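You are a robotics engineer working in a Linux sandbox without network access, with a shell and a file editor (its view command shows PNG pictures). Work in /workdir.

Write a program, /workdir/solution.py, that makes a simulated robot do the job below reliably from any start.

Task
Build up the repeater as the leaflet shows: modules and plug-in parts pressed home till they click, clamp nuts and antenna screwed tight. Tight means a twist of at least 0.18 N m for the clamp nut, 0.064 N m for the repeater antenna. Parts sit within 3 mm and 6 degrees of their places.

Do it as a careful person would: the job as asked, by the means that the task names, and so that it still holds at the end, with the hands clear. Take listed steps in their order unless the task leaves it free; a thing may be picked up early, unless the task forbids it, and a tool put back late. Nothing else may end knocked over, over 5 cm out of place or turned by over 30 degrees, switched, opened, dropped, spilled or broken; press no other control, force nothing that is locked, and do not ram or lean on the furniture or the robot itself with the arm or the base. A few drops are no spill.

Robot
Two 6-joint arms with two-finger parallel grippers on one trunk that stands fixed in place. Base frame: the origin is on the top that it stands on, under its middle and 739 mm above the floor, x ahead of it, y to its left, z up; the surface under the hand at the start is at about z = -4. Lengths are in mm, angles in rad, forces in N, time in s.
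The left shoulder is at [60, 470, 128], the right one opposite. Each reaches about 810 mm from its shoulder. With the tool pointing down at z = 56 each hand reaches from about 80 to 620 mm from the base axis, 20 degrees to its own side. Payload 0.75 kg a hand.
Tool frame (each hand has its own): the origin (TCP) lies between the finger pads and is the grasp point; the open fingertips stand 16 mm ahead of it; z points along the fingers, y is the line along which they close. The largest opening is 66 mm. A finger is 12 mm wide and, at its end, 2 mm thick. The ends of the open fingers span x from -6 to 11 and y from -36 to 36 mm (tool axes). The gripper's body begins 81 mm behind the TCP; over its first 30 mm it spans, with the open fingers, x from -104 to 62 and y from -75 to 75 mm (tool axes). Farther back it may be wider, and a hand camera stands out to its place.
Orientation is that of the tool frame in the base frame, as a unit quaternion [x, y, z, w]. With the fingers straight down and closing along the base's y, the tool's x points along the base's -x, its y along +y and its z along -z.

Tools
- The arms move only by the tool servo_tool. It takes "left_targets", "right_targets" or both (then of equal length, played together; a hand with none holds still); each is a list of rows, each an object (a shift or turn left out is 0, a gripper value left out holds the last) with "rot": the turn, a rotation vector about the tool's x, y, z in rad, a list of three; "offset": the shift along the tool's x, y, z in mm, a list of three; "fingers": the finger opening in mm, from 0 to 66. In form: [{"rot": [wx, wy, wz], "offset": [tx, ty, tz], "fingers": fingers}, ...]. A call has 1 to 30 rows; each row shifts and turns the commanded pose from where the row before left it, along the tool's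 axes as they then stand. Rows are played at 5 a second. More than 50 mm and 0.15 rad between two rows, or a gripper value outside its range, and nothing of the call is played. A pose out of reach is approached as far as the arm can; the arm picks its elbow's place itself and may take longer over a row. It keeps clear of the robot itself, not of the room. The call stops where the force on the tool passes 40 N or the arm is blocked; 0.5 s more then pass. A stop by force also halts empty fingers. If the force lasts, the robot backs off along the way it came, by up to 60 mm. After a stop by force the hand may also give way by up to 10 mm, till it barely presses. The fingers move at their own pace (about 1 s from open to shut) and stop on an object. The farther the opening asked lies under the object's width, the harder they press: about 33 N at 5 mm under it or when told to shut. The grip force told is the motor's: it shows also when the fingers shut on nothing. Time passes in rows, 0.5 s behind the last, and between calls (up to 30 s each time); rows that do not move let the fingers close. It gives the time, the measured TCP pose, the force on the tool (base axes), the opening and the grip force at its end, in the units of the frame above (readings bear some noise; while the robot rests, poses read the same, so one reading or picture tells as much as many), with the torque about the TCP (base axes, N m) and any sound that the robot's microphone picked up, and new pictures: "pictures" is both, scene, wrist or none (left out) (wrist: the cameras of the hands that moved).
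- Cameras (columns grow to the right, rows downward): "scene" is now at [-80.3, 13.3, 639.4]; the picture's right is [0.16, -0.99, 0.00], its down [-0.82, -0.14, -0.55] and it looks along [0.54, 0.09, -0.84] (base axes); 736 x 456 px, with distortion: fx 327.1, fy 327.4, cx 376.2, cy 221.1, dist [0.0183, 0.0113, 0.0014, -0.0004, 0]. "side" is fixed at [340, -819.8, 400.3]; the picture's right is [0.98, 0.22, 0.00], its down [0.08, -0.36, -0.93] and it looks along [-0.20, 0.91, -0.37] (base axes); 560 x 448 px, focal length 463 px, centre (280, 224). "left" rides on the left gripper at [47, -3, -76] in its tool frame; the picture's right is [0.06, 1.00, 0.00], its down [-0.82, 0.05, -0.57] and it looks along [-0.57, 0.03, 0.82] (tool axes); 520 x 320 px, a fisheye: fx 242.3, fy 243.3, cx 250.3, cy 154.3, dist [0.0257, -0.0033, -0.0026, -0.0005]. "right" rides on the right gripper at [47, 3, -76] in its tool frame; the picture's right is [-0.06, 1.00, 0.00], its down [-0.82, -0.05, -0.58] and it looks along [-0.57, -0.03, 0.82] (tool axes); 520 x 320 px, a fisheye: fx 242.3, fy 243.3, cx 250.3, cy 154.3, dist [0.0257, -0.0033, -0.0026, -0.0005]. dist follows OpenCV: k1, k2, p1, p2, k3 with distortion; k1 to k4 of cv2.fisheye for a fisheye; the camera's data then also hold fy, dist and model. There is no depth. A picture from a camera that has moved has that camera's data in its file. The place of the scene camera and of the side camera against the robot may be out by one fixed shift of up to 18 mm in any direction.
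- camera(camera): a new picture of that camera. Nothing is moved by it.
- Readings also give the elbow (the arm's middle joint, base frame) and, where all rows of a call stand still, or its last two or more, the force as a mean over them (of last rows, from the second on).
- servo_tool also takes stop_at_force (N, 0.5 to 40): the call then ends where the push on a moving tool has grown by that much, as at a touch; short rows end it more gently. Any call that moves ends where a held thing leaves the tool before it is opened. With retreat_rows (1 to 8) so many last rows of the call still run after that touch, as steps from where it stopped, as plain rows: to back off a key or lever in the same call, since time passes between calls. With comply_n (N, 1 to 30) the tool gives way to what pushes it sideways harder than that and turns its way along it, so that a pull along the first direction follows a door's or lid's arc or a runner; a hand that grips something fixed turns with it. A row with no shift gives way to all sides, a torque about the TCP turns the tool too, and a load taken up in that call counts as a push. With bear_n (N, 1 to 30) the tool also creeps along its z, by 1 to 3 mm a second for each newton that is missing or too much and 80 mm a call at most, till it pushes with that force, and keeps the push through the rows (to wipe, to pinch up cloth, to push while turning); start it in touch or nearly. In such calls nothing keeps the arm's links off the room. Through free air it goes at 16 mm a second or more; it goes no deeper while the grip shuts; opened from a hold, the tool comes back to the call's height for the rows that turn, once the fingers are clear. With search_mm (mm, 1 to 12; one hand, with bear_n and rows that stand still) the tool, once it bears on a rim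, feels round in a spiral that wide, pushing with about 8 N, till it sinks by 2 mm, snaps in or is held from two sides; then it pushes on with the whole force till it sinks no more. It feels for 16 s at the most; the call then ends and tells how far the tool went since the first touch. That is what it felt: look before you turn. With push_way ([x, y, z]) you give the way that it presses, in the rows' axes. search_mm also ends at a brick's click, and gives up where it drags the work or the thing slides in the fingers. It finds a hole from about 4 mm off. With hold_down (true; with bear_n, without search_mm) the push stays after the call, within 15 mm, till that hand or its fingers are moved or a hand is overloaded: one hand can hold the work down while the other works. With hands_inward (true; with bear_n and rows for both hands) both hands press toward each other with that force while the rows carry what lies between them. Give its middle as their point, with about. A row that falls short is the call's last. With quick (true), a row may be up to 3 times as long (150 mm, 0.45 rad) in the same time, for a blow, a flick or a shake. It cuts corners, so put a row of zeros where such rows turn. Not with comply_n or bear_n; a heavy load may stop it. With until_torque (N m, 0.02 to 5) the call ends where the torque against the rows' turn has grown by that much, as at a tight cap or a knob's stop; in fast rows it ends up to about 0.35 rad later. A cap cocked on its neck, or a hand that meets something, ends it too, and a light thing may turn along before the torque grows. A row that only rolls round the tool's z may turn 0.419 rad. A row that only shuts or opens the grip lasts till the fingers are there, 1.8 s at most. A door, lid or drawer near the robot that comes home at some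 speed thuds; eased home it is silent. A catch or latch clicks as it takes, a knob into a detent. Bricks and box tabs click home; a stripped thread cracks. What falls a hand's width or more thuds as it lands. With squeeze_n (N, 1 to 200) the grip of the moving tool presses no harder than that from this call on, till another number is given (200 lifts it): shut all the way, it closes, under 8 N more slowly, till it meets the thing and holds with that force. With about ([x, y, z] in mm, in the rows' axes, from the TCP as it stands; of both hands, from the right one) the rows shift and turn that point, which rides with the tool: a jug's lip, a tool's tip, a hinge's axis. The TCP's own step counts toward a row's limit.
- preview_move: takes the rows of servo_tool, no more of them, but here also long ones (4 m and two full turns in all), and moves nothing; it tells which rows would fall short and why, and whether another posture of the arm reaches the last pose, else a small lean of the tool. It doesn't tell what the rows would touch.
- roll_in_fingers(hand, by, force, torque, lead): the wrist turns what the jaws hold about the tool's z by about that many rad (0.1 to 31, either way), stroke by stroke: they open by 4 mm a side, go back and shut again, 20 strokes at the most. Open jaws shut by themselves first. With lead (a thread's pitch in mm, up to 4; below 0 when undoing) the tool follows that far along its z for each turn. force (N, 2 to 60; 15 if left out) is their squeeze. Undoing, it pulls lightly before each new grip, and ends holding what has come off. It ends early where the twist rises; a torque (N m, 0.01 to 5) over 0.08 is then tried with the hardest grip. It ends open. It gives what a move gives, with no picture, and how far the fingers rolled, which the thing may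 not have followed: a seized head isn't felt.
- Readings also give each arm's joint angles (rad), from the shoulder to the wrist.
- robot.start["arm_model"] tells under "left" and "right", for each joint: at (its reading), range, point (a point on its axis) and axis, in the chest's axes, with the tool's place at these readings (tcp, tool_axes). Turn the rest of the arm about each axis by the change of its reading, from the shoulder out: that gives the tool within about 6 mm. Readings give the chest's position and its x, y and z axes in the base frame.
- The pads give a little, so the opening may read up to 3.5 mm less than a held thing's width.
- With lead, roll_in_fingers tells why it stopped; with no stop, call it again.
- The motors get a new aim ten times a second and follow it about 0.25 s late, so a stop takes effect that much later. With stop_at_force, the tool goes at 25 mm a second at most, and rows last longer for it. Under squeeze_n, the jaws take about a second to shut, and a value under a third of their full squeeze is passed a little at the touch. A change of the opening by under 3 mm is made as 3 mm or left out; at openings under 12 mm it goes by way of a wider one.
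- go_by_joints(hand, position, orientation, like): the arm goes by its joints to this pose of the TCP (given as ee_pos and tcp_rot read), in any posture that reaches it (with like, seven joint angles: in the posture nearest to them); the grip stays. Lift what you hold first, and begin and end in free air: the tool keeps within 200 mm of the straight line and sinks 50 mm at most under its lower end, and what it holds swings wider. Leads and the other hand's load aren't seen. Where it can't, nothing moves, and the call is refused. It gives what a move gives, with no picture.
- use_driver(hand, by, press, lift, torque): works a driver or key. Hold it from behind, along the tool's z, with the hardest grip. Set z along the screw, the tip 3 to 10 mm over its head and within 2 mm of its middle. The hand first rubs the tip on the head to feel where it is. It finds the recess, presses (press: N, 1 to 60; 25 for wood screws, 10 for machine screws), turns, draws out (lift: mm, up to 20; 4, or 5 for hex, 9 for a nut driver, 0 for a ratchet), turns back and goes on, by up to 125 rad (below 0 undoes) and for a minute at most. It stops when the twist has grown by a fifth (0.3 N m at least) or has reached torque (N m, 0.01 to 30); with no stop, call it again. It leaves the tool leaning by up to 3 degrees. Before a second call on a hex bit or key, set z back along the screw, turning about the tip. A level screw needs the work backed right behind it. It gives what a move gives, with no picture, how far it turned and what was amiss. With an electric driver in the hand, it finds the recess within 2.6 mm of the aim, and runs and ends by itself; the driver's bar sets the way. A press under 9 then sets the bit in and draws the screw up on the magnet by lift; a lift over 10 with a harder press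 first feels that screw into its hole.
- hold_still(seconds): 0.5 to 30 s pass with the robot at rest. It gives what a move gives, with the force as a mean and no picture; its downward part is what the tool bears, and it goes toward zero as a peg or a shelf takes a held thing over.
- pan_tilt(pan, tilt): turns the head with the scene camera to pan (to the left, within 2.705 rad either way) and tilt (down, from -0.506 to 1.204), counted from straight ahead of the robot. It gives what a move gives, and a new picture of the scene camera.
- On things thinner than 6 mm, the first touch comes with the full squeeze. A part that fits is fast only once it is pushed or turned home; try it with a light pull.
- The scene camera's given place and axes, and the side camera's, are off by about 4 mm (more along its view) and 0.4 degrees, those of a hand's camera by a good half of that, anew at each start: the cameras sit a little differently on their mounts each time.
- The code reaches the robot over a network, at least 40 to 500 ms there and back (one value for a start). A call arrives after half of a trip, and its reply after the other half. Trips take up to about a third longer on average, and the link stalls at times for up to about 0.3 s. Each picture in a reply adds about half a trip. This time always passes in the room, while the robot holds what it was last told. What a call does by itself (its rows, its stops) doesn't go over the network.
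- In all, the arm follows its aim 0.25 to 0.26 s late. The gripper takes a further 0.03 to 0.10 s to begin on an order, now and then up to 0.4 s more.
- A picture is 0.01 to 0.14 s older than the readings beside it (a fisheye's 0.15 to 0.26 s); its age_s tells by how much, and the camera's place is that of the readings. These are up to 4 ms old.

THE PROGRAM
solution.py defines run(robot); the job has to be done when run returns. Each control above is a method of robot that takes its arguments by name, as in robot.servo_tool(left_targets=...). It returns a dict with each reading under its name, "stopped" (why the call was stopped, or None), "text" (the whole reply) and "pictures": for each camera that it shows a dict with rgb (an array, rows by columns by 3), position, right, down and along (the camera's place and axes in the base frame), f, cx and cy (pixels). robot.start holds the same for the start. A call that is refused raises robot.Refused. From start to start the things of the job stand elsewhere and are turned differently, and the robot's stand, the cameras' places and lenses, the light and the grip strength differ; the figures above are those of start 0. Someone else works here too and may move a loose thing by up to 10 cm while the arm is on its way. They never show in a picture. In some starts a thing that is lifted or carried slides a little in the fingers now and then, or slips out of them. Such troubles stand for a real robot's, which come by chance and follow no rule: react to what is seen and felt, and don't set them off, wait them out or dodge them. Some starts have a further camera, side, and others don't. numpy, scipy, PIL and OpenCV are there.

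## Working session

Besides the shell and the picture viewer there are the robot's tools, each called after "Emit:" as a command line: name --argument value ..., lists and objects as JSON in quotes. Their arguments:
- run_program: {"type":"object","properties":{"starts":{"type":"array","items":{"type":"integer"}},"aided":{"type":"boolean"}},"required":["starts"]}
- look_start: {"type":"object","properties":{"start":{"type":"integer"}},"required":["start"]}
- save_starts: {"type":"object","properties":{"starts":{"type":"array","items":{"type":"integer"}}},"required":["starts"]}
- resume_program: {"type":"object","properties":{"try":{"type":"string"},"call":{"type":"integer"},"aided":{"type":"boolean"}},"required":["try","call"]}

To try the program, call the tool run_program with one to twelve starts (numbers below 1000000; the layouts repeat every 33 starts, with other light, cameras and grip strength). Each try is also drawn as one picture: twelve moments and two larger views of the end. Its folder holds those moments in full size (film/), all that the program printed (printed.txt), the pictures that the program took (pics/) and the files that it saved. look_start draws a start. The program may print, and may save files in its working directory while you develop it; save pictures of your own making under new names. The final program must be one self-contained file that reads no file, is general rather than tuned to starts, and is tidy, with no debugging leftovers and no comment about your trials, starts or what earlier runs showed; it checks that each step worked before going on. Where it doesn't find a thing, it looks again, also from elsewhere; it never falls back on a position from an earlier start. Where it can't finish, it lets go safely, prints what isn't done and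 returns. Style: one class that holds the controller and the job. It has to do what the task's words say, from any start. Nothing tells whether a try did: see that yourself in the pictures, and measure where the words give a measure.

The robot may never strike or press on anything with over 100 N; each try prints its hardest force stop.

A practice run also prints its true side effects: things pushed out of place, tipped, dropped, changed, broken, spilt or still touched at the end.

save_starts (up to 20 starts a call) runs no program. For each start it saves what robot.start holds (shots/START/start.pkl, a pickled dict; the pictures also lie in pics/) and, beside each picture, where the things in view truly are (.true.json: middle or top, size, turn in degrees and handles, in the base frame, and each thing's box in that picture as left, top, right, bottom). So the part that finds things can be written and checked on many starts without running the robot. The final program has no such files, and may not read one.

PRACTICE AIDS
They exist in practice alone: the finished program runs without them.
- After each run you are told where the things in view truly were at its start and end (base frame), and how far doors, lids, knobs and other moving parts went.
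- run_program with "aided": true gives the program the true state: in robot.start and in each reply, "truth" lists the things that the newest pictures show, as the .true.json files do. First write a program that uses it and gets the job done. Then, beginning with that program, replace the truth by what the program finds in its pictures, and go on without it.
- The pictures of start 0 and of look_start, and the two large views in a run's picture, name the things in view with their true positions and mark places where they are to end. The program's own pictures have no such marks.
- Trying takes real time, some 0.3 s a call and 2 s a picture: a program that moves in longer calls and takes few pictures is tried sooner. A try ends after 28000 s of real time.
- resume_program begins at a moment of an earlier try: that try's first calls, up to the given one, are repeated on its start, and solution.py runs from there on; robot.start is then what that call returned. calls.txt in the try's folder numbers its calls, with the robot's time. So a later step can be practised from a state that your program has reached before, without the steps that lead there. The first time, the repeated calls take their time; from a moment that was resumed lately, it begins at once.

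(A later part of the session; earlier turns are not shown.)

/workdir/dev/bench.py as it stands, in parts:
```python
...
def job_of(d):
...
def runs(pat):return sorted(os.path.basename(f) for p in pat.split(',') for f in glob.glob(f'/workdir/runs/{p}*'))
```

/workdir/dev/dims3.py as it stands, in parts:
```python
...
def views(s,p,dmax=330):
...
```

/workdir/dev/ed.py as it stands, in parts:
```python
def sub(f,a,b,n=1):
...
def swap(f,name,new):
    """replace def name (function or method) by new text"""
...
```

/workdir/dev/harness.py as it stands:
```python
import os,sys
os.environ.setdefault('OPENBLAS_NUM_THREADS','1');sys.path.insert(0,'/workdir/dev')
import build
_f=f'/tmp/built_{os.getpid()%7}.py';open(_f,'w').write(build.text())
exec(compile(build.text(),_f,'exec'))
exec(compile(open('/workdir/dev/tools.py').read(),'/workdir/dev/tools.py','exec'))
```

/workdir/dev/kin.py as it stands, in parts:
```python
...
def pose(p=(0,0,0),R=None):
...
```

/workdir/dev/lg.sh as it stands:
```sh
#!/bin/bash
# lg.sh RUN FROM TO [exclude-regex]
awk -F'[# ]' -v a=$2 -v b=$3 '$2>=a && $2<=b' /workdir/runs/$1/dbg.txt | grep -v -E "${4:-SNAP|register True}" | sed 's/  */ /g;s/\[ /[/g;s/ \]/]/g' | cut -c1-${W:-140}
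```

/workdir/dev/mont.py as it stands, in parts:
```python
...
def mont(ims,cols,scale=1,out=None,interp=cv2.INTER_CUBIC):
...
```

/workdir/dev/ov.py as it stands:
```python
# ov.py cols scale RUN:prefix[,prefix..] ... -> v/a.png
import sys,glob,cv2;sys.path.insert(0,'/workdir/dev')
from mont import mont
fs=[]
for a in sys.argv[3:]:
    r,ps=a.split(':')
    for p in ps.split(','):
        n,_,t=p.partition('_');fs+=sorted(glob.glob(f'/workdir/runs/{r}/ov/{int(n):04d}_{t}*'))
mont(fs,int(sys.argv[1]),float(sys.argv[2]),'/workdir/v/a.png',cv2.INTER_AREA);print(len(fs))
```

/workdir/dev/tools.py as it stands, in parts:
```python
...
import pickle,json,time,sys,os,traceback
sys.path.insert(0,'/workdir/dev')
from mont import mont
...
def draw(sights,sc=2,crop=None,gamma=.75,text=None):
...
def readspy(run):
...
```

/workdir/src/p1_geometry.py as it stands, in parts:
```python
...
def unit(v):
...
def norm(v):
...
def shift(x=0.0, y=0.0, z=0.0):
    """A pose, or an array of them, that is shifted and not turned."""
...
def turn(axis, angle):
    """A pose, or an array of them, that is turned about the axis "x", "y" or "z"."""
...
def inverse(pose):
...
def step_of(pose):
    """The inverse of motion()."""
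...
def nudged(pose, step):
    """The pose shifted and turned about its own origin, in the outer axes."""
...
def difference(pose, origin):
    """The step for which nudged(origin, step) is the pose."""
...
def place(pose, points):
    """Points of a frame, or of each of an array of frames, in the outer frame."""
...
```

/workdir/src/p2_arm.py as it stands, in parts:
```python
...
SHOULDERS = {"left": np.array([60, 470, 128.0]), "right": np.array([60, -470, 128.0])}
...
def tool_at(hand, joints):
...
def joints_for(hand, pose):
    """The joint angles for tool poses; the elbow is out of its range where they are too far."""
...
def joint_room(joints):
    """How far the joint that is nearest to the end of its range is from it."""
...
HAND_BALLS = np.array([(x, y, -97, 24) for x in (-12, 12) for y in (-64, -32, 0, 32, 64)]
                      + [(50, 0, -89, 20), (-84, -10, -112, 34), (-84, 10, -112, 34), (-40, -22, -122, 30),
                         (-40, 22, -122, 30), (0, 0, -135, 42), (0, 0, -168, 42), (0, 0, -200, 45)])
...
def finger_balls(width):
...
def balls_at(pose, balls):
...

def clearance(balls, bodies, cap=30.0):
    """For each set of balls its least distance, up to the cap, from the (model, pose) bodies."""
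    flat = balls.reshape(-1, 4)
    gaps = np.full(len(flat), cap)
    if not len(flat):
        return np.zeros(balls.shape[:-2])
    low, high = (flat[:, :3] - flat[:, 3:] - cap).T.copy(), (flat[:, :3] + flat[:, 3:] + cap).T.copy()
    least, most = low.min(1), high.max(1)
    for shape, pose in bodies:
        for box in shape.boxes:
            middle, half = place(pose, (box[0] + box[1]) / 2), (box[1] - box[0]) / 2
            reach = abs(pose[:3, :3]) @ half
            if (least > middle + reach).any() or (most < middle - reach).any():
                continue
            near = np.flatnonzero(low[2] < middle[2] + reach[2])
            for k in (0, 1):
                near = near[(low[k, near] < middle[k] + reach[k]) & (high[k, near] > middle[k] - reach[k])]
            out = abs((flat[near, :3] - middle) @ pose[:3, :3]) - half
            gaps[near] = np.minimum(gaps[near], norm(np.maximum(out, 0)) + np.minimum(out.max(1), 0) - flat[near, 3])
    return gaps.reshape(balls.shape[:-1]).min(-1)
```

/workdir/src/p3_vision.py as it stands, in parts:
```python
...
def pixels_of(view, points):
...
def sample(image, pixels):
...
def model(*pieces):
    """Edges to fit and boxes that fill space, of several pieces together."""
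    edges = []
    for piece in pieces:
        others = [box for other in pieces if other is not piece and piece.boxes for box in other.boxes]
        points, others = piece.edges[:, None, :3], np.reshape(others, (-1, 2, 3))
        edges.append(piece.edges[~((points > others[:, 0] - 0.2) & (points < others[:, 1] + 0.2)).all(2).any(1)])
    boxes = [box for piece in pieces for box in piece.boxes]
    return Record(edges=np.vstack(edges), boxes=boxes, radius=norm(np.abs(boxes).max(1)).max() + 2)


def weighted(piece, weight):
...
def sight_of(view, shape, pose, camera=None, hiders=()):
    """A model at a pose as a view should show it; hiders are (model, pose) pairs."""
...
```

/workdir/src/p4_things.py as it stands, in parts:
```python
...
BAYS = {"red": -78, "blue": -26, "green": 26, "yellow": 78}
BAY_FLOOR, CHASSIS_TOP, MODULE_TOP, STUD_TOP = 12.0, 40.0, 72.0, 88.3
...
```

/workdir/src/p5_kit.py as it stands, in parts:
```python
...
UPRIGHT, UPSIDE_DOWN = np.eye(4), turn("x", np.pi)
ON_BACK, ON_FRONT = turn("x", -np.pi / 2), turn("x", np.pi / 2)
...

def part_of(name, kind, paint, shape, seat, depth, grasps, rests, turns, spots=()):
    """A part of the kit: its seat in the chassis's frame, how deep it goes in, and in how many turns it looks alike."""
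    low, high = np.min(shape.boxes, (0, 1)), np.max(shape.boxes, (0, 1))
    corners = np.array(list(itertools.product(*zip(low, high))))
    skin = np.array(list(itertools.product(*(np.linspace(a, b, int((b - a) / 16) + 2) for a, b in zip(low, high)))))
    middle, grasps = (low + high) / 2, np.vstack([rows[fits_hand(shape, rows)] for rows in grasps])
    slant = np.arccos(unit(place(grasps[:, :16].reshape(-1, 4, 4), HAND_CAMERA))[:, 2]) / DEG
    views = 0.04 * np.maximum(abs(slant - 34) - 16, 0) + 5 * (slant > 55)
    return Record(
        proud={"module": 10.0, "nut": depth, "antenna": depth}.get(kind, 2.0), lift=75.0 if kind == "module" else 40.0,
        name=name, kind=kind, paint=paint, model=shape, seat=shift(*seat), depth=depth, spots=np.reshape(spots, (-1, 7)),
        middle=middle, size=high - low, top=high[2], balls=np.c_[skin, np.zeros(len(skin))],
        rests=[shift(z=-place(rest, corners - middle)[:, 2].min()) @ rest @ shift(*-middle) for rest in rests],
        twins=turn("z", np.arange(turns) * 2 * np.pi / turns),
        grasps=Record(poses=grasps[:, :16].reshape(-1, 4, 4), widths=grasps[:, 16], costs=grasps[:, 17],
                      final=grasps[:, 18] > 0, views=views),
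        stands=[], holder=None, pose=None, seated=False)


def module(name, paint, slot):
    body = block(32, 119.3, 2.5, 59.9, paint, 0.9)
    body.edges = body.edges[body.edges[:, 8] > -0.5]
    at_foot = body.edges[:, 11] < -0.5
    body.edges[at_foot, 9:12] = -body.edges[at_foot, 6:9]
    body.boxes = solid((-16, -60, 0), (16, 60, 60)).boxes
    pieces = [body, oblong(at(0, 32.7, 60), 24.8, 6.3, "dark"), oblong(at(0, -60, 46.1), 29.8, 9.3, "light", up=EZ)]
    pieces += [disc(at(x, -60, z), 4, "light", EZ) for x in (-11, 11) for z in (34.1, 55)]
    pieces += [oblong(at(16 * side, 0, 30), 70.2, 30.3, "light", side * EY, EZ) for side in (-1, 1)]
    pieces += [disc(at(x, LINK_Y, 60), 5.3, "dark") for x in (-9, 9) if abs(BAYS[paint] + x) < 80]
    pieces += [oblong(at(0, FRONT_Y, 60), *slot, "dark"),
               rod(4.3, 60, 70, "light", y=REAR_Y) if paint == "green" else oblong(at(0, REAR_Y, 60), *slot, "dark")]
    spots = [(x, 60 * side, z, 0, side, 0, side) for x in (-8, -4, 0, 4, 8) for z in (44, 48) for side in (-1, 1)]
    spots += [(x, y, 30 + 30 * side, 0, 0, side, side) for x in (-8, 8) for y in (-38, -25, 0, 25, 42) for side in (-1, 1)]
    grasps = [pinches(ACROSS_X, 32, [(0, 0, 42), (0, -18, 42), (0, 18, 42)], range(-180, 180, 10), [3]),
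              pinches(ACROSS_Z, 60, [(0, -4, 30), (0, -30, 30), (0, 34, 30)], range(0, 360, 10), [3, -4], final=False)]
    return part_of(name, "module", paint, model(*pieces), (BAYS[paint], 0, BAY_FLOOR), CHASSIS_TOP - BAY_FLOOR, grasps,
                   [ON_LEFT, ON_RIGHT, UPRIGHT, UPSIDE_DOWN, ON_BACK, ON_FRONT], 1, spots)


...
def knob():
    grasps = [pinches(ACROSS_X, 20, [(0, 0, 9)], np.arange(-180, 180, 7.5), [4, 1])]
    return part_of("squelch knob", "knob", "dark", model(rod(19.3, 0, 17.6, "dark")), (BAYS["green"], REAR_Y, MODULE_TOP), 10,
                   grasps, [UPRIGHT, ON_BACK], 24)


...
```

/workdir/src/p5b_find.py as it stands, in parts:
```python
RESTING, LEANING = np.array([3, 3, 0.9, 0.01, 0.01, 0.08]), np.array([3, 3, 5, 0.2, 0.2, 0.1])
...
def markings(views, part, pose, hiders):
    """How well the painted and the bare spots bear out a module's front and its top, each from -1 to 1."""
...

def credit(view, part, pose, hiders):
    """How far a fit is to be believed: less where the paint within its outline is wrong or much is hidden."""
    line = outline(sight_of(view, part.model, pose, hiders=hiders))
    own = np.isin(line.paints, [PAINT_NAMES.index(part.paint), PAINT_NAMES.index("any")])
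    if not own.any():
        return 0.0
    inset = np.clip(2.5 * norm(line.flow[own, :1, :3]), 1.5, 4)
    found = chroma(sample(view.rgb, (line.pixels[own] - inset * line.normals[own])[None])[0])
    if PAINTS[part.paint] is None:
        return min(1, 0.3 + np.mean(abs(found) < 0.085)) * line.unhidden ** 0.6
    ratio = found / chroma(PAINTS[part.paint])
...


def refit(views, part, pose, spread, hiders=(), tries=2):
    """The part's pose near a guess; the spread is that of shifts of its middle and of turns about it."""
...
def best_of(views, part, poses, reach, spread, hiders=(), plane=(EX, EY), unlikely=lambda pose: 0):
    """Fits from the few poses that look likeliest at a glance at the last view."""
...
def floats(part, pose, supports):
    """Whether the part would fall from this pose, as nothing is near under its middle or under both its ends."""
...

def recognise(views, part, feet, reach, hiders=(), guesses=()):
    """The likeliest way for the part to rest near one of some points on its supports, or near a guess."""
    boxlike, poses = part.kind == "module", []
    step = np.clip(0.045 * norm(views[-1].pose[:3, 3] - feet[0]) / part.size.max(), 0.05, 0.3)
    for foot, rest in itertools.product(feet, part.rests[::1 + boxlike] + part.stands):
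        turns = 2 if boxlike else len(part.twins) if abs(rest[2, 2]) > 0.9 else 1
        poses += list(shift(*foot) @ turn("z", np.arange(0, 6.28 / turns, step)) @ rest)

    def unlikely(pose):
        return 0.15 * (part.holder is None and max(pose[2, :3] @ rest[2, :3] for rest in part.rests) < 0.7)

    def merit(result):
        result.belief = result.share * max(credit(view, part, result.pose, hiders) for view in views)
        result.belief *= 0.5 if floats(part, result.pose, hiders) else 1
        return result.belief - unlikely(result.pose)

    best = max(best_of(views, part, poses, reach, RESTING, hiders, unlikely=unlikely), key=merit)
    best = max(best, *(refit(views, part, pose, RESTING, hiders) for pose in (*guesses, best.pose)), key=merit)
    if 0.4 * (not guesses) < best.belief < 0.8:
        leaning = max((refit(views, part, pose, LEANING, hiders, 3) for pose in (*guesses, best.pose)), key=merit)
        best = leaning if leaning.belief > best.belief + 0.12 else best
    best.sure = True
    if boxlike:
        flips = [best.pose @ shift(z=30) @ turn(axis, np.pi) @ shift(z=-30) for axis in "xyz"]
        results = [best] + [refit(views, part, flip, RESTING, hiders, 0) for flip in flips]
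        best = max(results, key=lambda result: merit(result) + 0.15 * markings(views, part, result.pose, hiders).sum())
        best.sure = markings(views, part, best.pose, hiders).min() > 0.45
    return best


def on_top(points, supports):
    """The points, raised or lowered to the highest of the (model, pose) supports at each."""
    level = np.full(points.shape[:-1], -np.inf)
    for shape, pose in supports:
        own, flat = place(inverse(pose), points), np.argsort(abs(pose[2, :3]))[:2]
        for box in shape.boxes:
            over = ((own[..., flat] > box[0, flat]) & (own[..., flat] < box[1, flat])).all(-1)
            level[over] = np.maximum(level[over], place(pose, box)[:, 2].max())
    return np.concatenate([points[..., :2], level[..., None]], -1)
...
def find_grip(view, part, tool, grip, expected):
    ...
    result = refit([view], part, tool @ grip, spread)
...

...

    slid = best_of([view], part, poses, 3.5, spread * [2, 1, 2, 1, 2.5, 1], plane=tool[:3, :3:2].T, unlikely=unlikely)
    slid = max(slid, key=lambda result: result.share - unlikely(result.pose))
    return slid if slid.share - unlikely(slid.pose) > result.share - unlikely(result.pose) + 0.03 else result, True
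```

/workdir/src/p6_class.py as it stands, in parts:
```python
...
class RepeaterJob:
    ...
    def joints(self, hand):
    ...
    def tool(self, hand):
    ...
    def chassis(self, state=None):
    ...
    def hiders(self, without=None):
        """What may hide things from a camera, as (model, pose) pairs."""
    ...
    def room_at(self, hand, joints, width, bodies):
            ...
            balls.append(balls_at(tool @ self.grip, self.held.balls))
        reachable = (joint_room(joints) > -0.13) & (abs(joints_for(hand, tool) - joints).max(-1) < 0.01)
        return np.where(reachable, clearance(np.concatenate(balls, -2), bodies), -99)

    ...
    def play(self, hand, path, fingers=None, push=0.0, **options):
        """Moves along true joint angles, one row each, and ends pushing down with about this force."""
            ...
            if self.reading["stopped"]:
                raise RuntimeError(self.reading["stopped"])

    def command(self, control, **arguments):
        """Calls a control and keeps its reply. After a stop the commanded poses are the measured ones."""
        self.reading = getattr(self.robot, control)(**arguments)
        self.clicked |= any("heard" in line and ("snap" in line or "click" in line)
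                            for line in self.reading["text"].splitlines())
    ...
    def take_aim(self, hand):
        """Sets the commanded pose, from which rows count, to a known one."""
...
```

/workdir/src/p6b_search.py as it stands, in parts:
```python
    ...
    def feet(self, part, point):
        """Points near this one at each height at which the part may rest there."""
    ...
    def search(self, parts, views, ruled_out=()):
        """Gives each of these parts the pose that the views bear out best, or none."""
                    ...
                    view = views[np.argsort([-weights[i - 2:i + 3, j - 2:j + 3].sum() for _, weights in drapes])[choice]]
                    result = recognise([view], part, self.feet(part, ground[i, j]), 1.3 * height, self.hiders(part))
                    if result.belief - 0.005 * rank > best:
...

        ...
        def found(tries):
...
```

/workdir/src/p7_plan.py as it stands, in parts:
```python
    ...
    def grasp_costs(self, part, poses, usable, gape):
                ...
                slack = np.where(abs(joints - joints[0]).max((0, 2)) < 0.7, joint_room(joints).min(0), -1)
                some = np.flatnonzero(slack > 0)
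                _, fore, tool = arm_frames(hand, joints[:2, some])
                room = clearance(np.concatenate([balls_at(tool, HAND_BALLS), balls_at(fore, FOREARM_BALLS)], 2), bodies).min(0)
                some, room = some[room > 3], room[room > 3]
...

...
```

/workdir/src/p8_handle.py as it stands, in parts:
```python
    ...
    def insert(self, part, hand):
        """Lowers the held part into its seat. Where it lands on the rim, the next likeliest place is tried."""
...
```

View /workdir/v/a.png

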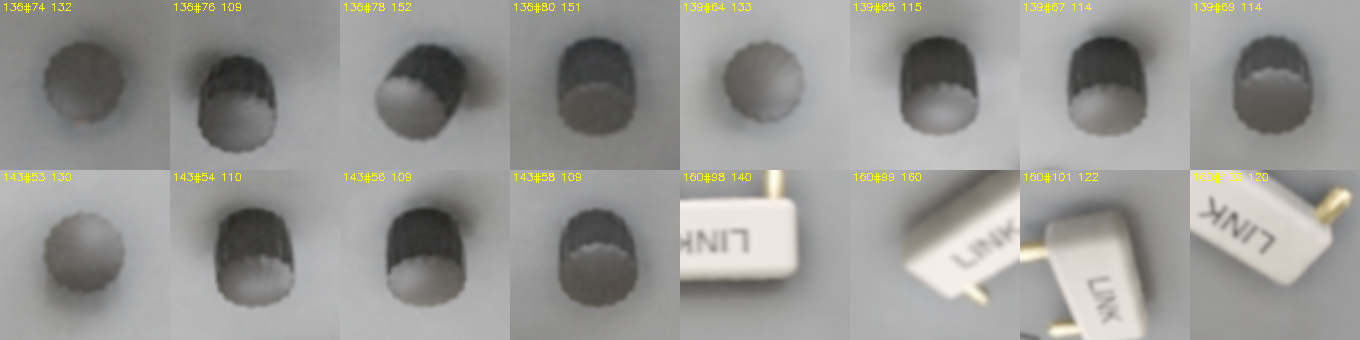

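```bash
cd /workdir && python dev/sum.py "fuse|key|knob|crystal|link" 017_start102 017_start107 012_start9 012_start8 011_start9 | cut -c1-300; W=150 dev/lg.sh 017_start108 490 510
```

```text
102#420 orange link: Prw12 -30>-30 SLID1/1 (0.4,0.3 h2.6 f4) p5:1 p11:1 <snap> p17:-0 64s 
102#445 white link: Prw44 -30>60 (0.1,0.6 h1.1 f6) p5:2 p11:2 p17:1 <snap> p23:0 64s 
102#469 black link: Plw44 -30>60 SLID1/1 (-0.4,1.3 h0.9 f4) p5:2 p11:2 p17:1 <snap> p23:0 59s 
102#493 rear fuse: Prw26 -0>0 Plw26 -45>45 (0.6,0.1 h6.4 f13) SLID1/4 (1.0,-0.1 h5.6 f16) (0.6,0.7 h5.4 f12) (0.7,0.1 h4.4 f9) p5:8 p11:8 p17:7 p23:4 <snap> p29:-0 114s 
102#546 front fuse: Prw26 -45>-45 SLID3/4 Plw26 -45>45 (0.6,0.5 h6.4 f15) SLID3/2 (0.4,0.3 h5.2 f13) (0.5,0.7 h3.6 f11) p5:7 p11:7 p17:6 p23:5 <snap> p29:-0 119s 
102#597 teal crystal: Prw20 -0>0 Prw20 -38>52 (0.3,0.3 h1.8 f6) p5:1 p11:1 <snap> p17:-0 99s 
102#635 purple crystal: Prw32 30>30 Prw20 -45>45 SLID0/0 (-0.1,0.5 h2.3 f10) p5:2 p11:1 <snap> p17:0 104s 
102#674 brown crystal: Prw20 0>0 Prw20 -38>52 SLID3/3 (-0.2,0.1 h5.7 f9) (-0.4,-0.1 h5.2 f9) SLID0/0 (-1.7,3.8 h11.1 f15) (0.0,-0.3 h5.4 f6) p5:3 p11:1 <snap> p17:0 108s 
102#724 pink crystal: Prw20 -37>52 !it is not where it was Prw20 -37>52 !it is not where it was Prw20 -37>52 !it is not where it was 50s GAVE
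102#739 squelch knob: Prw20 -15>-15 (0.2,1.4 h7.6 f16) (0.8,1.4 h7.6 f8) (1.0,1.5 h7.7 f15) (0.2,0.7 h7.9 f14) (1.4,-0.7 h8.3 f11) SLID1/0 (-0.5,1.9 h1.7 f3) p5:2 p11:2 <snap> p17:1 84s 
102#786 plan key: Prw18 -14>-15 (-0.3,1.0 h5.0 f11) (-0.3,1.2 h3.8 f16) !it does not stand in its seat Plw18 -0>0 !it is not where it was Plw18 1>0 !it is not where it was 77s GAVE
107#333 orange link: Prw44 -30>-30 Plw44 -23>68 (-0.4,0.8 h2.8 f4) p5:2 <snap> p11:1 108s 
107#370 white link: Prw44 -0>0 Plw44 -30>60 (-0.5,0.3 h2.9 f4) p5:2 p11:2 <snap> p17:1 104s 
107#405 black link: Prw44 -0>0 Prw44 -38>52 (0.1,1.1 h3.7 f6) p5:2 p11:2 <snap> p17:0 107s 
107#442 rear fuse: !no grasp leads to its place !no grasp leads to its place !no grasp leads to its place 23s GAVE
107#452 front fuse: Plw26 -0>0 Plw26 -45>45 (-0.5,0.2 h5.6 f16) (0.1,-0.2 h6.0 f13) (0.1,0.7 h5.3 f16) (1.1,-2.0 h8.0 f20) SLID3/4 (0.3,0.9 h4.7 f12) p5:5 p11:5 p17:2 <snap> p23:-1 120s 
107#506 teal crystal: Plw20 -15>-15 SLID2/1 Plw20 -38>52 SLID1/2 (0.8,-0.3 h8.0 f15) (-0.4,1.1 h2.1 f8) p5:2 p11:1 <snap> p17:0 97s 
107#544 purple crystal: Prw20 -0>0 Plw20 -45>45 (-0.2,0.4 h1.5 f10) p5:2 p11:2 <snap> p17:0 94s 
107#578 brown crystal: Prw20 -0>0 Prw20 -38>52 SLID1/0 (-0.2,-0.1 h3.3 f8) p5:2 p11:2 <snap> p17:1 103s 
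107#614 pink crystal: Plw20 -0>0 !commanded pose is now the measured one Prw20 -45>45 SLID8/18 (0.7,-0.1 h2.5 f8) p5:7 p11:0 p17:-14 !it does not click Plw32 0>0 !the fingers did not close on it 164s GAVE
107#669 squelch knob: Plw20 0>0 SLID1/3 (0.1,-0.2 h9.2 f16) SLID3/2 (-0.3,1.5 h1.4 f5) p5:1 p11:1 p17:1 <snap> p23:0 92s 
107#702 plan key: Prw9 -30>-30 (-1.2,0.1 h5.2 f13) (-0.8,0.3 h4.3 f10) p5:4 p11:4 <snap> p17:-1 87s 
#490 1213 grip 0.89/34 [0.7 -0.9 -1. -0.2 0.2 0.2]
#490 1213 host 0.91/71 [-0.1 0.2 -0.1 -0. -0. 0.]
#491 1215 grip 0.89/34 [0.6 -1.1 -0.5 0.2 0.2 0.1]
#491 1215 host 0.90/60 [-0. 0.1 -0.2 0. -0. -0.1]
#494 1220 grip 0.91/33 [0.5 -1.2 -0.2 0.9 0.2 0.1]
#494 1220 host 0.87/59 [-0. 0.3 -0.1 0. -0. -0.1]
#494 1220 miss [-0.6 0.5 5.3 1.1 0.1 -0.1] [-2.6 1.2 11.6]
#499 1228 SLID 0.84/32 [0.5 -0.5 -1.2 3.5 0.1 0.]
#499 1228 host 0.85/66 [0.2 0.1 -0.1 0.1 -0. 0.1]
#499 1228 miss [0.2 0.2 3.8 3. -0.1 -0.5] [-0.9 1.2 8.8]
#501 1231 fingers 30 -> 29.6 off [0.1 0.1 -0.] moved [0. 0. 0.]
#502 1234 check_seat 0.60/31 [0.2 0.7 -0.7 0.5 -2.3 1.4]
#505 1243 press left 5 [-0.5 -0.6 6.8] [0.5 -1.9 2.4]
#506 1244 press left 11 [-1.6 -0.9 6.4] [1.3 -1.9 6.9]
#507 1246 press left 17 [-2.9 -2.2 5.7] [0.5 -1.4 12.8]
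#508 1248 press left 23 [-2.6 -2.1 3.7] [2.2 -5.7 25.1]
#509 1249 servo_tool: None | heard: snap
#509 1249 press left 29 [-2.6 -4.7 0.] [1.5 -3.8 33.7]
#510 1251 DONE rear fuse
#510 1251 BEGIN front fuse
```

```bash
cd /workdir && cat > dev/t24.py <<'EOF'
from bench import *
ims=[]
for run in runs('017_start102,017_start107,017_start108'):
    for tag,n,d in readspy(run):
        if tag=='check_seat' and re.search('fuse|key',d['name']):
            j=job_of(d);p=[p for p in j.parts if p.name==d['name']][0];v=fat(d['view']);v.leniency=.5
            S=j.chassis()@p.seat
            r=refit([v],p,S@shift(z=4),np.array([.3,.3,4,.02,.02,.02]),j.hiders(p))
            r2=refit([v],p,S@shift(z=4),np.array([1.5,1.5,4,.04,.04,.02]),j.hiders(p))
            print(run,n,p.name,f'{r.share:.2f}',step_of(inverse(S)@r.pose)*U,f'{r2.share:.2f}',step_of(inverse(S)@r2.pose)*U)
            ims.append(draw([sight_of(v,p.model,r.pose,hiders=j.hiders(p))],3.5,260,text=f'{run[9:]}#{n}'))
mont(ims,4,1,'/workdir/v/a.png')
EOF
cd dev && python t24.py
```

```text
017_start102 538 rear fuse 0.52 [ 0.03 -0.01  4.06 -0.15 -0.69  0.98] 0.55 [ 0.81  0.3   3.97  0.91 -3.13  1.2 ]
017_start102 589 front fuse 0.54 [-0.03  0.08  4.97  0.15 -0.68  0.86] 0.73 [-2.42  0.68  3.83  1.59 -5.19  1.95]
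017_start102 806 plan key 0.40 [ 0.07  0.04  5.37 -0.01 -0.63 -0.02] 0.33 [ 3.61 -0.39  5.37 -0.87 -1.73  0.02]
017_start107 499 front fuse 0.75 [ 0.42 -0.34  3.25 -1.38  1.12  0.74] 0.94 [ 0.94  0.17  4.72 -3.23  3.32  0.32]
017_start107 724 plan key 0.93 [ 0.09 -0.    4.93  0.22 -0.19  0.92] 0.93 [ 0.7   0.01  5.48  0.35 -0.18  0.79]
017_start108 502 rear fuse 0.55 [ 0.02  0.06  4.15  0.22 -0.57  0.82] 0.69 [ 1.63  0.93  3.21  1.61 -5.12  1.33]
017_start108 547 front fuse 0.53 [ 0.05  0.22  4.51  1.2   0.6  -0.99] 0.95 [ 1.27 -0.19  6.16  4.48  6.08 -0.97]
017_start108 746 plan key 0.90 [-0.26  0.24  1.    1.44  0.27 -0.27] 0.89 [-0.85 -0.91  3.55  1.79  1.42  0.33]
```

View /workdir/v/a.png

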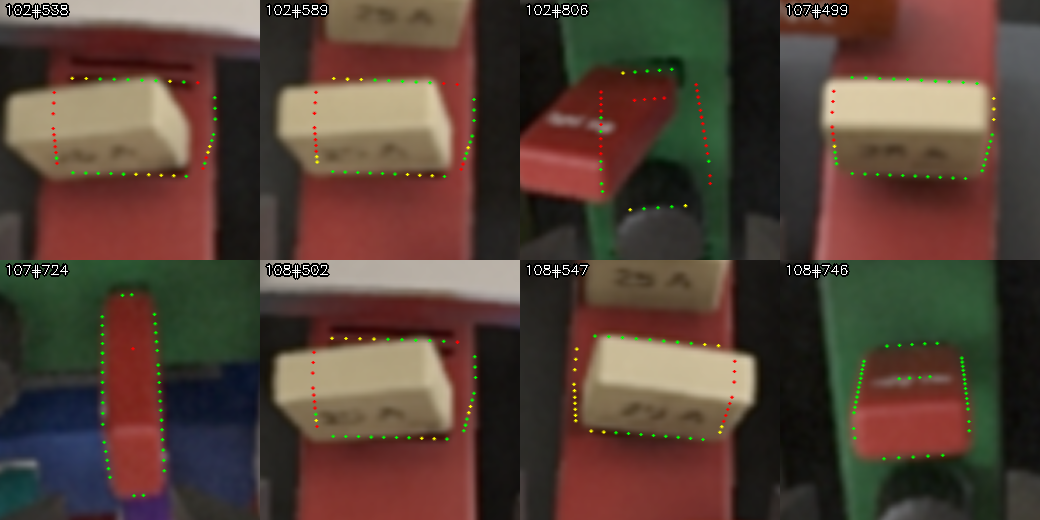

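```bash
cd /workdir; cat > dev/t24.py <<'EOF'
from bench import *
ims=[]
for run in runs('017'):
    for tag,n,d in readspy(run):
        if tag=='check_seat' and re.search('module|bar|nut|ant',d['name']):
            j=job_of(d);p=[p for p in j.parts if p.name==d['name']][0]
            S=j.chassis()@p.seat
            print(run[9:],n,p.name[:12],(step_of(inverse(S)@d['out'])*U).round(1)[:5].tolist(),end=' | ')
    print()
EOF
cd dev && python t24.py; cd ..; python dev/sum.py "module" 017_start100 017_start101 | cut -c1-500
```

```text
100 48 power module [0.1, 0.8, 11.0, 0.1, 0.4] | 100 85 receiver mod [0.2, 0.2, 11.0, 0.1, -0.7] | 100 125 control modu [0.1, -0.8, 10.6, -0.2, 0.1] | 
101 69 power module [0.3, 0.1, 10.7, -0.2, -0.2] | 101 115 receiver mod [0.1, 5.8, 16.7, -0.9, 0.4] | 
102 56 power module [-0.5, -0.9, 12.6, 0.0, 0.7] | 102 91 receiver mod [0.1, 0.7, 10.7, 0.4, 0.3] | 102 138 control modu [0.6, 1.4, 11.3, 0.5, -0.2] | 102 175 transmitter  [0.7, 0.3, 11.2, 0.3, -0.2] | 102 197 clamp bar [-1.4, 0.1, 2.3, -0.2, 0.1] | 102 230 left clamp n [-0.2, 0.3, 5.7, 0.2, -0.2] | 102 313 left clamp n [0.5, 0.2, 0.1, 1.0, -0.5] | 102 332 right clamp  [0.1, -0.2, 6.7, -0.0, 0.0] | 102 420 right clamp  [-0.0, 0.1, 1.4, 0.2, 0.2] | 102 835 antenna [0.1, 1.1, 5.6, -0.5, 0.2] | 102 898 antenna [-0.9, 2.1, 1.7, 0.4, 1.1] | 
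107 35 power module [0.1, -0.5, 11.0, -0.1, 0.3] | 107 71 receiver mod [1.3, -2.1, 12.9, 1.4, 0.2] | 107 110 control modu [0.4, -0.1, 11.9, 1.7, -0.2] | 107 147 transmitter  [1.5, 0.6, 12.4, 0.3, 0.0] | 107 169 clamp bar [1.0, -1.2, 3.3, 0.2, 0.4] | 107 202 left clamp n [0.4, -0.1, 6.7, 0.4, -0.2] | 107 285 left clamp n [0.8, 0.2, 1.1, 1.0, -0.2] | 107 303 right clamp  [3.7, -2.0, 2.2, 0.6, 0.6] | 107 325 right clamp  [-1.0, 0.0, 8.3, -0.1, 0.2] | 107 751 antenna [0.4, 0.5, 3.3, -0.1, -0.4] | 107 817 antenna [0.8, 0.3, 0.9, -0.2, -0.2] | 
108 53 power module [0.0, -0.0, 11.5, 0.1, -0.3] | 108 75 receiver mod [0.7, 0.7, 12.3, -0.1, -0.0] | 108 114 control modu [0.2, 0.5, 13.6, 0.4, -0.2] | 108 156 transmitter  [0.3, 0.2, 10.3, 0.2, -0.2] | 108 184 clamp bar [1.1, -1.2, -0.3, 0.0, 0.4] | 108 203 left clamp n [-0.1, 0.9, 4.4, 0.4, -0.1] | 108 289 left clamp n [0.5, -0.4, -0.2, 0.5, -0.7] | 108 309 right clamp  [-0.2, -0.8, 7.5, -0.9, 0.1] | 108 397 right clamp  [-0.2, 0.3, 1.7, -0.1, -0.2] | 108 769 antenna [0.2, 0.7, 4.5, -0.7, 0.1] | 108 832 antenna [-0.3, 0.9, 2.5, -0.3, -0.3] | 
99 51 power module [0.3, 0.2, 11.2, 0.9, -0.4] | 99 88 receiver mod [0.0, 0.1, 11.1, 0.0, -0.4] | 99 136 control modu [0.6, 0.2, 11.6, 0.1, 0.1] | 99 175 transmitter  [1.5, 0.8, 10.7, 0.2, -0.0] | 
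100#19 power module: Plw60 -40>50 Plw32 50>-40 (0.1,0.1 h20.9 f1) p5:12 p11:10 p17:4 <snap> p23:2 110s 
100#55 receiver module: Plw60 40>-50 Plw32 50>-40 (-0.2,0.3 h21.0 f1) p5:11 p11:10 p17:7 <snap> p23:1 107s 
100#92 control module: Plw60 -20>70 Plw32 50>-40 SLID0/1 (-0.3,0.7 h21.3 f2) p5:10 p11:10 p17:5 <snap> p23:1 121s 
100#132 transmitter module: Plw60 -40>50 !the fingers did not close on it Plw60 -40>50 !the fingers did not close on it Plw60 -40>50 !the fingers did not close on it 131s GAVE
101#19 power module: Plw60 40>-50 Plw32 50>-40 (-0.2,-0.2 h21.5 f0) p5:10 p11:10 <snap> p17:2 219s 
101#75 receiver module: Plw60 30>-60 Plw32 50>-40 (-0.1,-0.0 h24.6 f4) (0.4,2.3 h24.0 f6) (0.4,-0.0 h24.1 f4) !it does not stand in its seat Plw32 10>0 !commanded pose is now the measured one p5:14 p11:14 p17:14 p23:13 p29:13 !it does not click 161s GAVE
```

```bash
cd /workdir && grep -h -E "servo_tool:|go_by_joints:|REFUSED" runs/01[278]*/dbg.txt | sed -E 's/^#[0-9]+ [0-9]+ +//; s/[0-9]+(\.[0-9]+)?/N/g' | sort | uniq -c | sort -rn | cut -c1-420 | head -20
```

```text
     60 servo_tool: None | heard: snap
     18 servo_tool: stopped in row N (right hand): the torque grew by the amount | stopped in row N (right hand): the torque grew by the amount asked; the commanded pose is now the measured one
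     17 servo_tool: stopped in row N (left hand): the torque grew by the amount  | stopped in row N (left hand): the torque grew by the amount asked; the commanded pose is now the measured one
      9 servo_tool: None | left hand out of reach, approached as far as the arm can: row N (row N: the arm would meet the robot's body; short by N mm and N rad)
      4 servo_tool: stopped in row N (left hand): the held thing left the tool;  | stopped in row N (left hand): the held thing left the tool; the commanded pose is now the measured one
      3 servo_tool: stopped in row N (left hand): the torque grew by the amount | stopped in row N (left hand): the torque grew by the amount asked; the commanded pose is now the measured one
      2 servo_tool: stopped in row N (left hand): the held thing left the tool; | stopped in row N (left hand): the held thing left the tool; the commanded pose is now the measured one
      2 servo_tool: stopped in row N (left hand): the force on the tool passed i | stopped in row N (left hand): the force on the tool passed its limit at N N (the readings are from after the stop); the commanded pose is now the measured one
      1 servo_tool: stopped in row N (right hand): the torque grew by the amoun | stopped in row N (right hand): the torque grew by the amount asked; the commanded pose is now the measured one
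      1 servo_tool: stopped in row N (left hand): the force on the tool passed i | heard: snap / stopped in row N (left hand): the force on the tool passed its limit at N N (the readings are from after the stop); the commanded pose is now the measured one
```

```bash
cd /workdir && W=230 dev/lg.sh 017_start100 132 156 | head -40; grep -B3 -A12 "held thing left" runs/017_start107/dbg.txt | cut -c1-170 | grep -v "register True" | head -40
```

```text
#132 414 DONE control module
#132 414 BEGIN transmitter module
#133 420 inspect transmitter module left 0.99 False [-286. -85. 16.] [-1. 0. -0.]
#134 425 inspect transmitter module left 0.88 False [-286. -86. 16.] [1. -0. -0.]
#135 428 servo_tool: None | left hand out of reach, approached as far as the arm can: row 10 (row 10: the arm would meet the robot's body; short by 3.0 mm and 0.07 rad)
#136 430 servo_tool: None | left hand out of reach, approached as far as the arm can: row 1 (row 1: the arm would meet the robot's body; short by 1.0 mm and 0.07 rad)
#136 430 inspect transmitter module left 0.98 False [-285. -87. 16.] [-1. -0. -0.]
#137 436 inspect transmitter module left 0.63 True [-285. -85. 15.] [1. -0. -0.]
#137 436 PLAN transmitter module left w60 c5.4 g0.0 -40>50 [-360. 60. 60.]
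#139 450 pick 0.97/111 [0.7 0.6 0.1 -0.3 -0. -0.4]
#141 452 servo_tool: None | left hand out of reach, approached as far as the arm can: row 1 (row 1: the arm would meet the robot's body; short by 6.0 mm and 0.017 rad)
#142 455 fingers 0 -> 0.0 off [4.2 -25.8 31.1] moved [-0.2 0.5 -0.4]
#142 455 MISHAP the fingers did not close on it
#145 464 inspect transmitter module left 0.99 False [-285. -85. 17.] [-1. -0. -0.]
#146 470 inspect transmitter module left 0.91 False [-286. -85. 16.] [1. 0. -0.]
#147 474 servo_tool: None | left hand out of reach, approached as far as the arm can: row 12 (row 12: the arm would meet the robot's body; short by 2.0 mm and 0.07 rad)
#148 476 servo_tool: None | left hand out of reach, approached as far as the arm can: row 2 (row 2: the arm would meet the robot's body; short by 1.0 mm and 0.052 rad)
#148 476 inspect transmitter module left 0.98 False [-285. -85. 16.] [-1. 0. -0.]
#149 482 inspect transmitter module left 0.65 True [-285. -85. 16.] [1. -0. -0.]
#149 482 PLAN transmitter module left w60 c5.4 g0.0 -40>50 [-360. 60. 60.]
#151 495 pick 0.95/111 [0.3 0.4 0.3 -0.4 -0. -0.6]
#153 498 servo_tool: None | left hand out of reach, approached as far as the arm can: row 1 (row 1: the arm would meet the robot's body; short by 7.0 mm and 0.017 rad)
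#154 500 fingers 0 -> 0.0 off [3.9 -25.2 31.6] moved [-0. 1.4 -1.]
#154 500 MISHAP the fingers did not close on it
#327 890 PLAN right clamp nut left w25 c0.1 g0.0 -15>-15 seat
#328 895  pick 0.94/39 [-0.6  0.9 -0.8  0.3 -0.2 -0.6]
#331 900  fingers 0 -> 24.6 off [ 0.  -1.6  1.3] moved [ 1.4  0.9 -0.7]
#332 902    servo_tool: stopped in row 5 (left hand): the held thing left the tool;  | stopped in row 5 (left hand): the held thing left the tool; the commanded pose is n
#332 902 MISHAP stopped in row 5 (left hand): the held thing left the tool; the commanded pose is now the measured one
#332 902 GAVE UP right clamp nut
#333 904 BEGIN orange link
#339 925  inspect orange link right 0.94 True [268. 215.   6.] [ 0. -1.  0.]
#339 925 PLAN orange link right w44 c6.5 g0.6 -30>-30 [ -40. -180.    6.]
#340 931  pick 0.90/57 [ 0.8  2.2  0.7 -0.8  0.9 -0.2]
#343 937  fingers 0 -> 42.8 off [-0.7 -0.8  0.2] moved [1.1 0.9 0.6]
#344 939  grip 0.88/69 [ 0.2 -1.5  0.3 -0.7  0.3 -0.1]
#345 945  grip 0.89/69 [ 0.3 -1.5  0.3  0.2 -0.  -0.3]
#349 951  fingers 56 -> 55.7 off [ 0.4 -0.4 -0.2] moved [0.  0.5 0.4]
#350 953 PLAN orange link left w44 c1.3 g0.6 -23>68 seat
#353 970  pick 0.91/55 [-0.2  1.6 -1.3  0.3  0.   0.2]
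--
#625 1710  fingers 0 -> 18.8 off [ 0.5 -0.8  7.2] moved [-0.2  0.3 -2.5]
#626 1713  grip 0.79/54 [-0.4  0.3 -0.4  0.5  0.1  0.1]
#627 1719  grip 0.78/54 [-0.4  0.6 -0.2  0.5 -0.3 -0.2]
#629 1722    servo_tool: stopped in row 3 (left hand): the held thing left the tool;  | stopped in row 3 (left hand): the held thing left the tool; the commanded pose is 
#629 1722 MISHAP stopped in row 3 (left hand): the held thing left the tool; the commanded pose is now the measured one
#631 1725  fingers 5 -> 5.9 off [-0.  -0.1  0.3] moved [0.7 0.1 0.6]
#634 1732  inspect pink crystal left 0.80 True [  58. -198.    6.] [-0. -1. -0.]
#634 1732 PLAN pink crystal right w20 c2.1 g0.9 -45>45 seat
#639 1752  pick 0.71/37 [ 1.7  0.5  0.9  0.2  0.1 -0.1]
#642 1758  fingers 0 -> 18.8 off [ 0.3 -0.8 -0.2] moved [1.1 1.9 0.7]
#643 1760  grip 0.65/37 [ 0.  -0.9 -1.2  0.3 -0.1  0. ]
#644 1767  grip 0.74/38 [ 0.1 -1.4 -0.1 -1.1 -0.2  0.1]
#644 1767  host 0.93/41 [-0.1 -0.2  0.1  0.  -0.   0.1]
#645 1769  SLID 0.91/11 [-0.2  5.4 -6.2 17.5  0.1 -0.2]
```

```bash
cd /workdir && W=200 dev/lg.sh 017_start107 614 627; python dev/ov.py 2 0.5 017_start107:622,626,645,644
```

```text
#614 1662 DONE brown crystal
#614 1662 BEGIN pink crystal
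#618 1682 inspect pink crystal right 0.80 True [193. -141. 5.] [0. -1. 0.]
#618 1682 PLAN pink crystal left w20 c6.9 g0.3 -0>0 [60. -200. 6.]
#622 1705 pick 0.71/53 [-0.4 0.6 -0.5 0. 0.5 0.]
#625 1710 fingers 0 -> 18.8 off [0.5 -0.8 7.2] moved [-0.2 0.3 -2.5]
#626 1713 grip 0.79/54 [-0.4 0.3 -0.4 0.5 0.1 0.1]
#627 1719 grip 0.78/54 [-0.4 0.6 -0.2 0.5 -0.3 -0.2]
4
```

View /workdir/v/a.png

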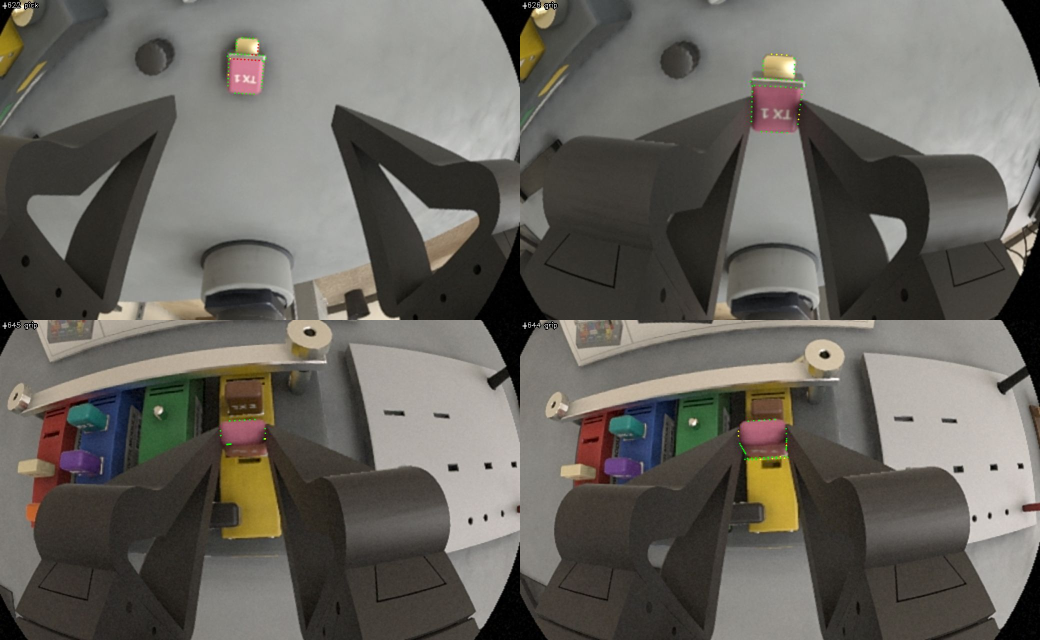

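```bash
cd /workdir && cat > /tmp/e1.py <<'EOF'
import sys;sys.path.insert(0,'/workdir/dev')
from ed import *
# ---- arm: keep-out round the own shoulder
sub('p2','''def clearance(balls, bodies, cap=30.0):''','''def shoulder_room(hand, tool):
    """How much nearer to its own shoulder the robot would let the hand come."""
    balls = balls_at(tool, np.r_[HAND_BALLS, finger_balls(66)[::5]]) - np.r_[SHOULDERS[hand], 0]
    return (np.hypot(norm(balls[..., :2]), np.maximum(balls[..., 2], 0)) - balls[..., 3] / 2).min(-1) - 122


def clearance(balls, bodies, cap=30.0):''')
sub('p6','''        reachable = (joint_room(joints) > -0.13) & (abs(joints_for(hand, tool) - joints).max(-1) < 0.01)
''','''        reachable = ((joint_room(joints) > -0.13) & (abs(joints_for(hand, tool) - joints).max(-1) < 0.01)
                     & (shoulder_room(hand, tool) > -2))
''')
sub('p6','''                raise RuntimeError(self.reading["stopped"])

''','''                raise RuntimeError(self.reading["stopped"])
        if "out of reach" in self.reading["text"] and norm(self.lag(hand)[:3]) > 10:
            self.take_aim(hand)
            raise RuntimeError("out of reach")

''')
swap('p6','trim','''
    def lag(self, hand):
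        """The step from the tool's goal to where it is."""
        return difference(self.tool(hand), tool_at(hand, self.goals[hand]))

    def trim(self, hand):
        """Learns from where a move through free air ended."""
        lag = self.lag(hand)
        self.aims[hand] = nudged(self.aims[hand], lag * np.clip(norm(lag * [1, 1, 1, 150, 150, 150]) / 7, 0.3, 0.9))

    def settle(self, hand):
        """Brings the tool nearer to its goal if it has come to rest off it."""
        for _ in range(2):
            if norm(self.lag(hand)[:3]) > 2.5:
                self.trim(hand)
                self.play(hand, [self.goals[hand]] * 3)
        if norm(self.lag(hand)[:3]) > 5:
            raise RuntimeError("the fingers are blocked")
''')
sub('p7','''                some = np.flatnonzero(slack > 0)
''','''                some = np.flatnonzero(slack > 0)
                some = some[shoulder_room(hand, tool_at(hand, joints[:, some])).min(0) > 2]
''')
# ---- kit
sub('p5','''def part_of(name,''','''# By kind: how proud of its seat a part stands till it is made fast, how far it may tilt there,
# and from which side, in its own frame, a camera best sees how it lies.
KINDS = {"module": (11, 0.06, (1, 1.3, 1)), "bar": (2, 0.05, (0.3, 0.5, 1)), "nut": (6, 0.15, (0.4, 0.4, 1)),
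         "link": (2, 0.2, (0.5, 1, 0.5)), "fuse": (4.5, 0.4, (0.5, 1, 0.5)), "crystal": (2, 0.25, (0.5, 1, 0.5)),
         "knob": (2, 0.2, (0.5, 0.5, 1)), "key": (4, 0.15, (0.5, 1, 0.7)), "antenna": (3.5, 0.1, (1, 1, 1))}


def part_of(name,''')
sub('p5','''    return Record(
        proud={"module": 10.0, "nut": depth, "antenna": depth}.get(kind, 2.0), lift=75.0 if kind == "module" else 40.0,
''','''    proud, tilt, side = KINDS[kind]
    return Record(
        proud=proud, tilt=tilt, sides=np.array(list(itertools.product((-1, 1), repeat=3))) * side,
        lift=75.0 if kind == "module" else 40.0,
''')
sub('p5','''stands=[], holder=None, pose=None, seated=False)''','''stands=[], holder=None, pose=None, seated=False, ruled_out=[])''')
sub('p5','''(BAYS[paint], 0, BAY_FLOOR), CHASSIS_TOP - BAY_FLOOR, grasps,''','''(BAYS[paint], -0.3, BAY_FLOOR), 25.3, grasps,''')
sub('p5','''grasps, [UPRIGHT, ON_BACK], 24)''','''grasps, [UPRIGHT, UPSIDE_DOWN, ON_BACK], 24)''')
# ---- recognise
sub('p5b','''def credit(view''','''def plainness(views, part, pose):
    """How well the ends of a nut or knob bear out a pose, from -1 to 1: its top is plain, its underside is not."""
    radii, levels = (np.arange(4.8, 10.6, 0.4), (4, 14)) if part.kind == "nut" else (np.arange(-1.2, 5.5, 0.6), (0, 17.6))
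    spokes = np.outer(np.exp(0.2j * np.arange(31)), radii)
    votes = [0.0]
    for view in views:
        facing = unit(place(inverse(pose), view.pose[:3, 3]) - part.middle)[2]
        points = place(pose, np.dstack([spokes.real, spokes.imag, np.full(spokes.shape, levels[int(facing > 0)])]))
        level = np.log(sample(view.rgb, pixels_of(view, points)).mean(-1) + 12)
        ripple = np.median(abs(level[:, 4:] + level[:, :-4] - 2 * level[:, 2:-2]).max(1))
        if abs(facing) > 0.55:
            votes.append(np.sign(facing) * np.clip((0.06 - ripple) / 0.03, -1, 0.3 if abs(facing) > 0.95 else 0.8))
    return max(votes, key=abs)


def credit(view''')
swap('p5b','recognise','''
def recognise(views, part, feet, reach, hiders=(), guesses=()):
    """The likeliest way for the part to rest near one of some points on its supports, or near a guess.

    The result's belief tells how well the pictures bear it out, and sure whether they tell its ends apart.
    """
    flips, poses = {"module": "xyz", "nut": "x", "knob": "x"}.get(part.kind, ""), []
    step = np.clip(0.045 * norm(views[-1].pose[:3, 3] - feet[0]) / part.size.max(), 0.05, 0.3)
    for foot, rest in itertools.product(feet, part.rests[::2 if flips else 1] + part.stands):
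        turns = max(len(part.twins) if abs(rest[2, 2]) > 0.9 else 1, 2 if flips else 1)
        poses += list(shift(*foot) @ turn("z", np.arange(0, 6.28 / turns, step)) @ rest)

    def unlikely(pose):
        return 0.15 * (part.holder is None and max(pose[2, :3] @ rest[2, :3] for rest in part.rests) < 0.7)

    def merit(result):
        result.belief = result.share * max(credit(view, part, result.pose, hiders) for view in views)
        result.belief *= 0.5 if floats(part, result.pose, hiders) else 1
        return result.belief - unlikely(result.pose)

    def ends(result):
        if part.kind == "module":
            return markings(views, part, result.pose, hiders)
        return np.full(2, plainness(views, part, result.pose))

    best = max(best_of(views, part, poses, reach, RESTING, hiders, unlikely=unlikely), key=merit)
    best = max(best, *(refit(views, part, pose, RESTING, hiders) for pose in (*guesses, best.pose)), key=merit)
    if 0.4 * (not guesses) < best.belief < 0.8:
        leaning = max((refit(views, part, pose, LEANING, hiders, 3) for pose in (*guesses, best.pose)), key=merit)
        best = leaning if leaning.belief > best.belief + 0.12 else best
    if flips:
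        pivot = shift(z=30 if part.kind == "module" else 9)
        results = [best] + [refit(views, part, best.pose @ pivot @ turn(axis, np.pi) @ inverse(pivot), RESTING, hiders, 0)
                            for axis in flips]
        best = max(results, key=lambda result: merit(result) + 0.15 * ends(result).sum())
    best.sure = not flips or ends(best).min() > 0.45
    return best
''')
sub('p5b','''    slid = max(slid, key=lambda result: result.share - unlikely(result.pose))
    return slid if slid.share - unlikely(slid.pose) > result.share - unlikely(result.pose) + 0.03 else result, True''','''    return max(result, *slid, key=lambda some: some.found.sum() / (some.sought.sum() + 8) - unlikely(some.pose)
               + 0.03 * (some is result)), True''')
EOF
python /tmp/e1.py
```

```text
(no output)
```

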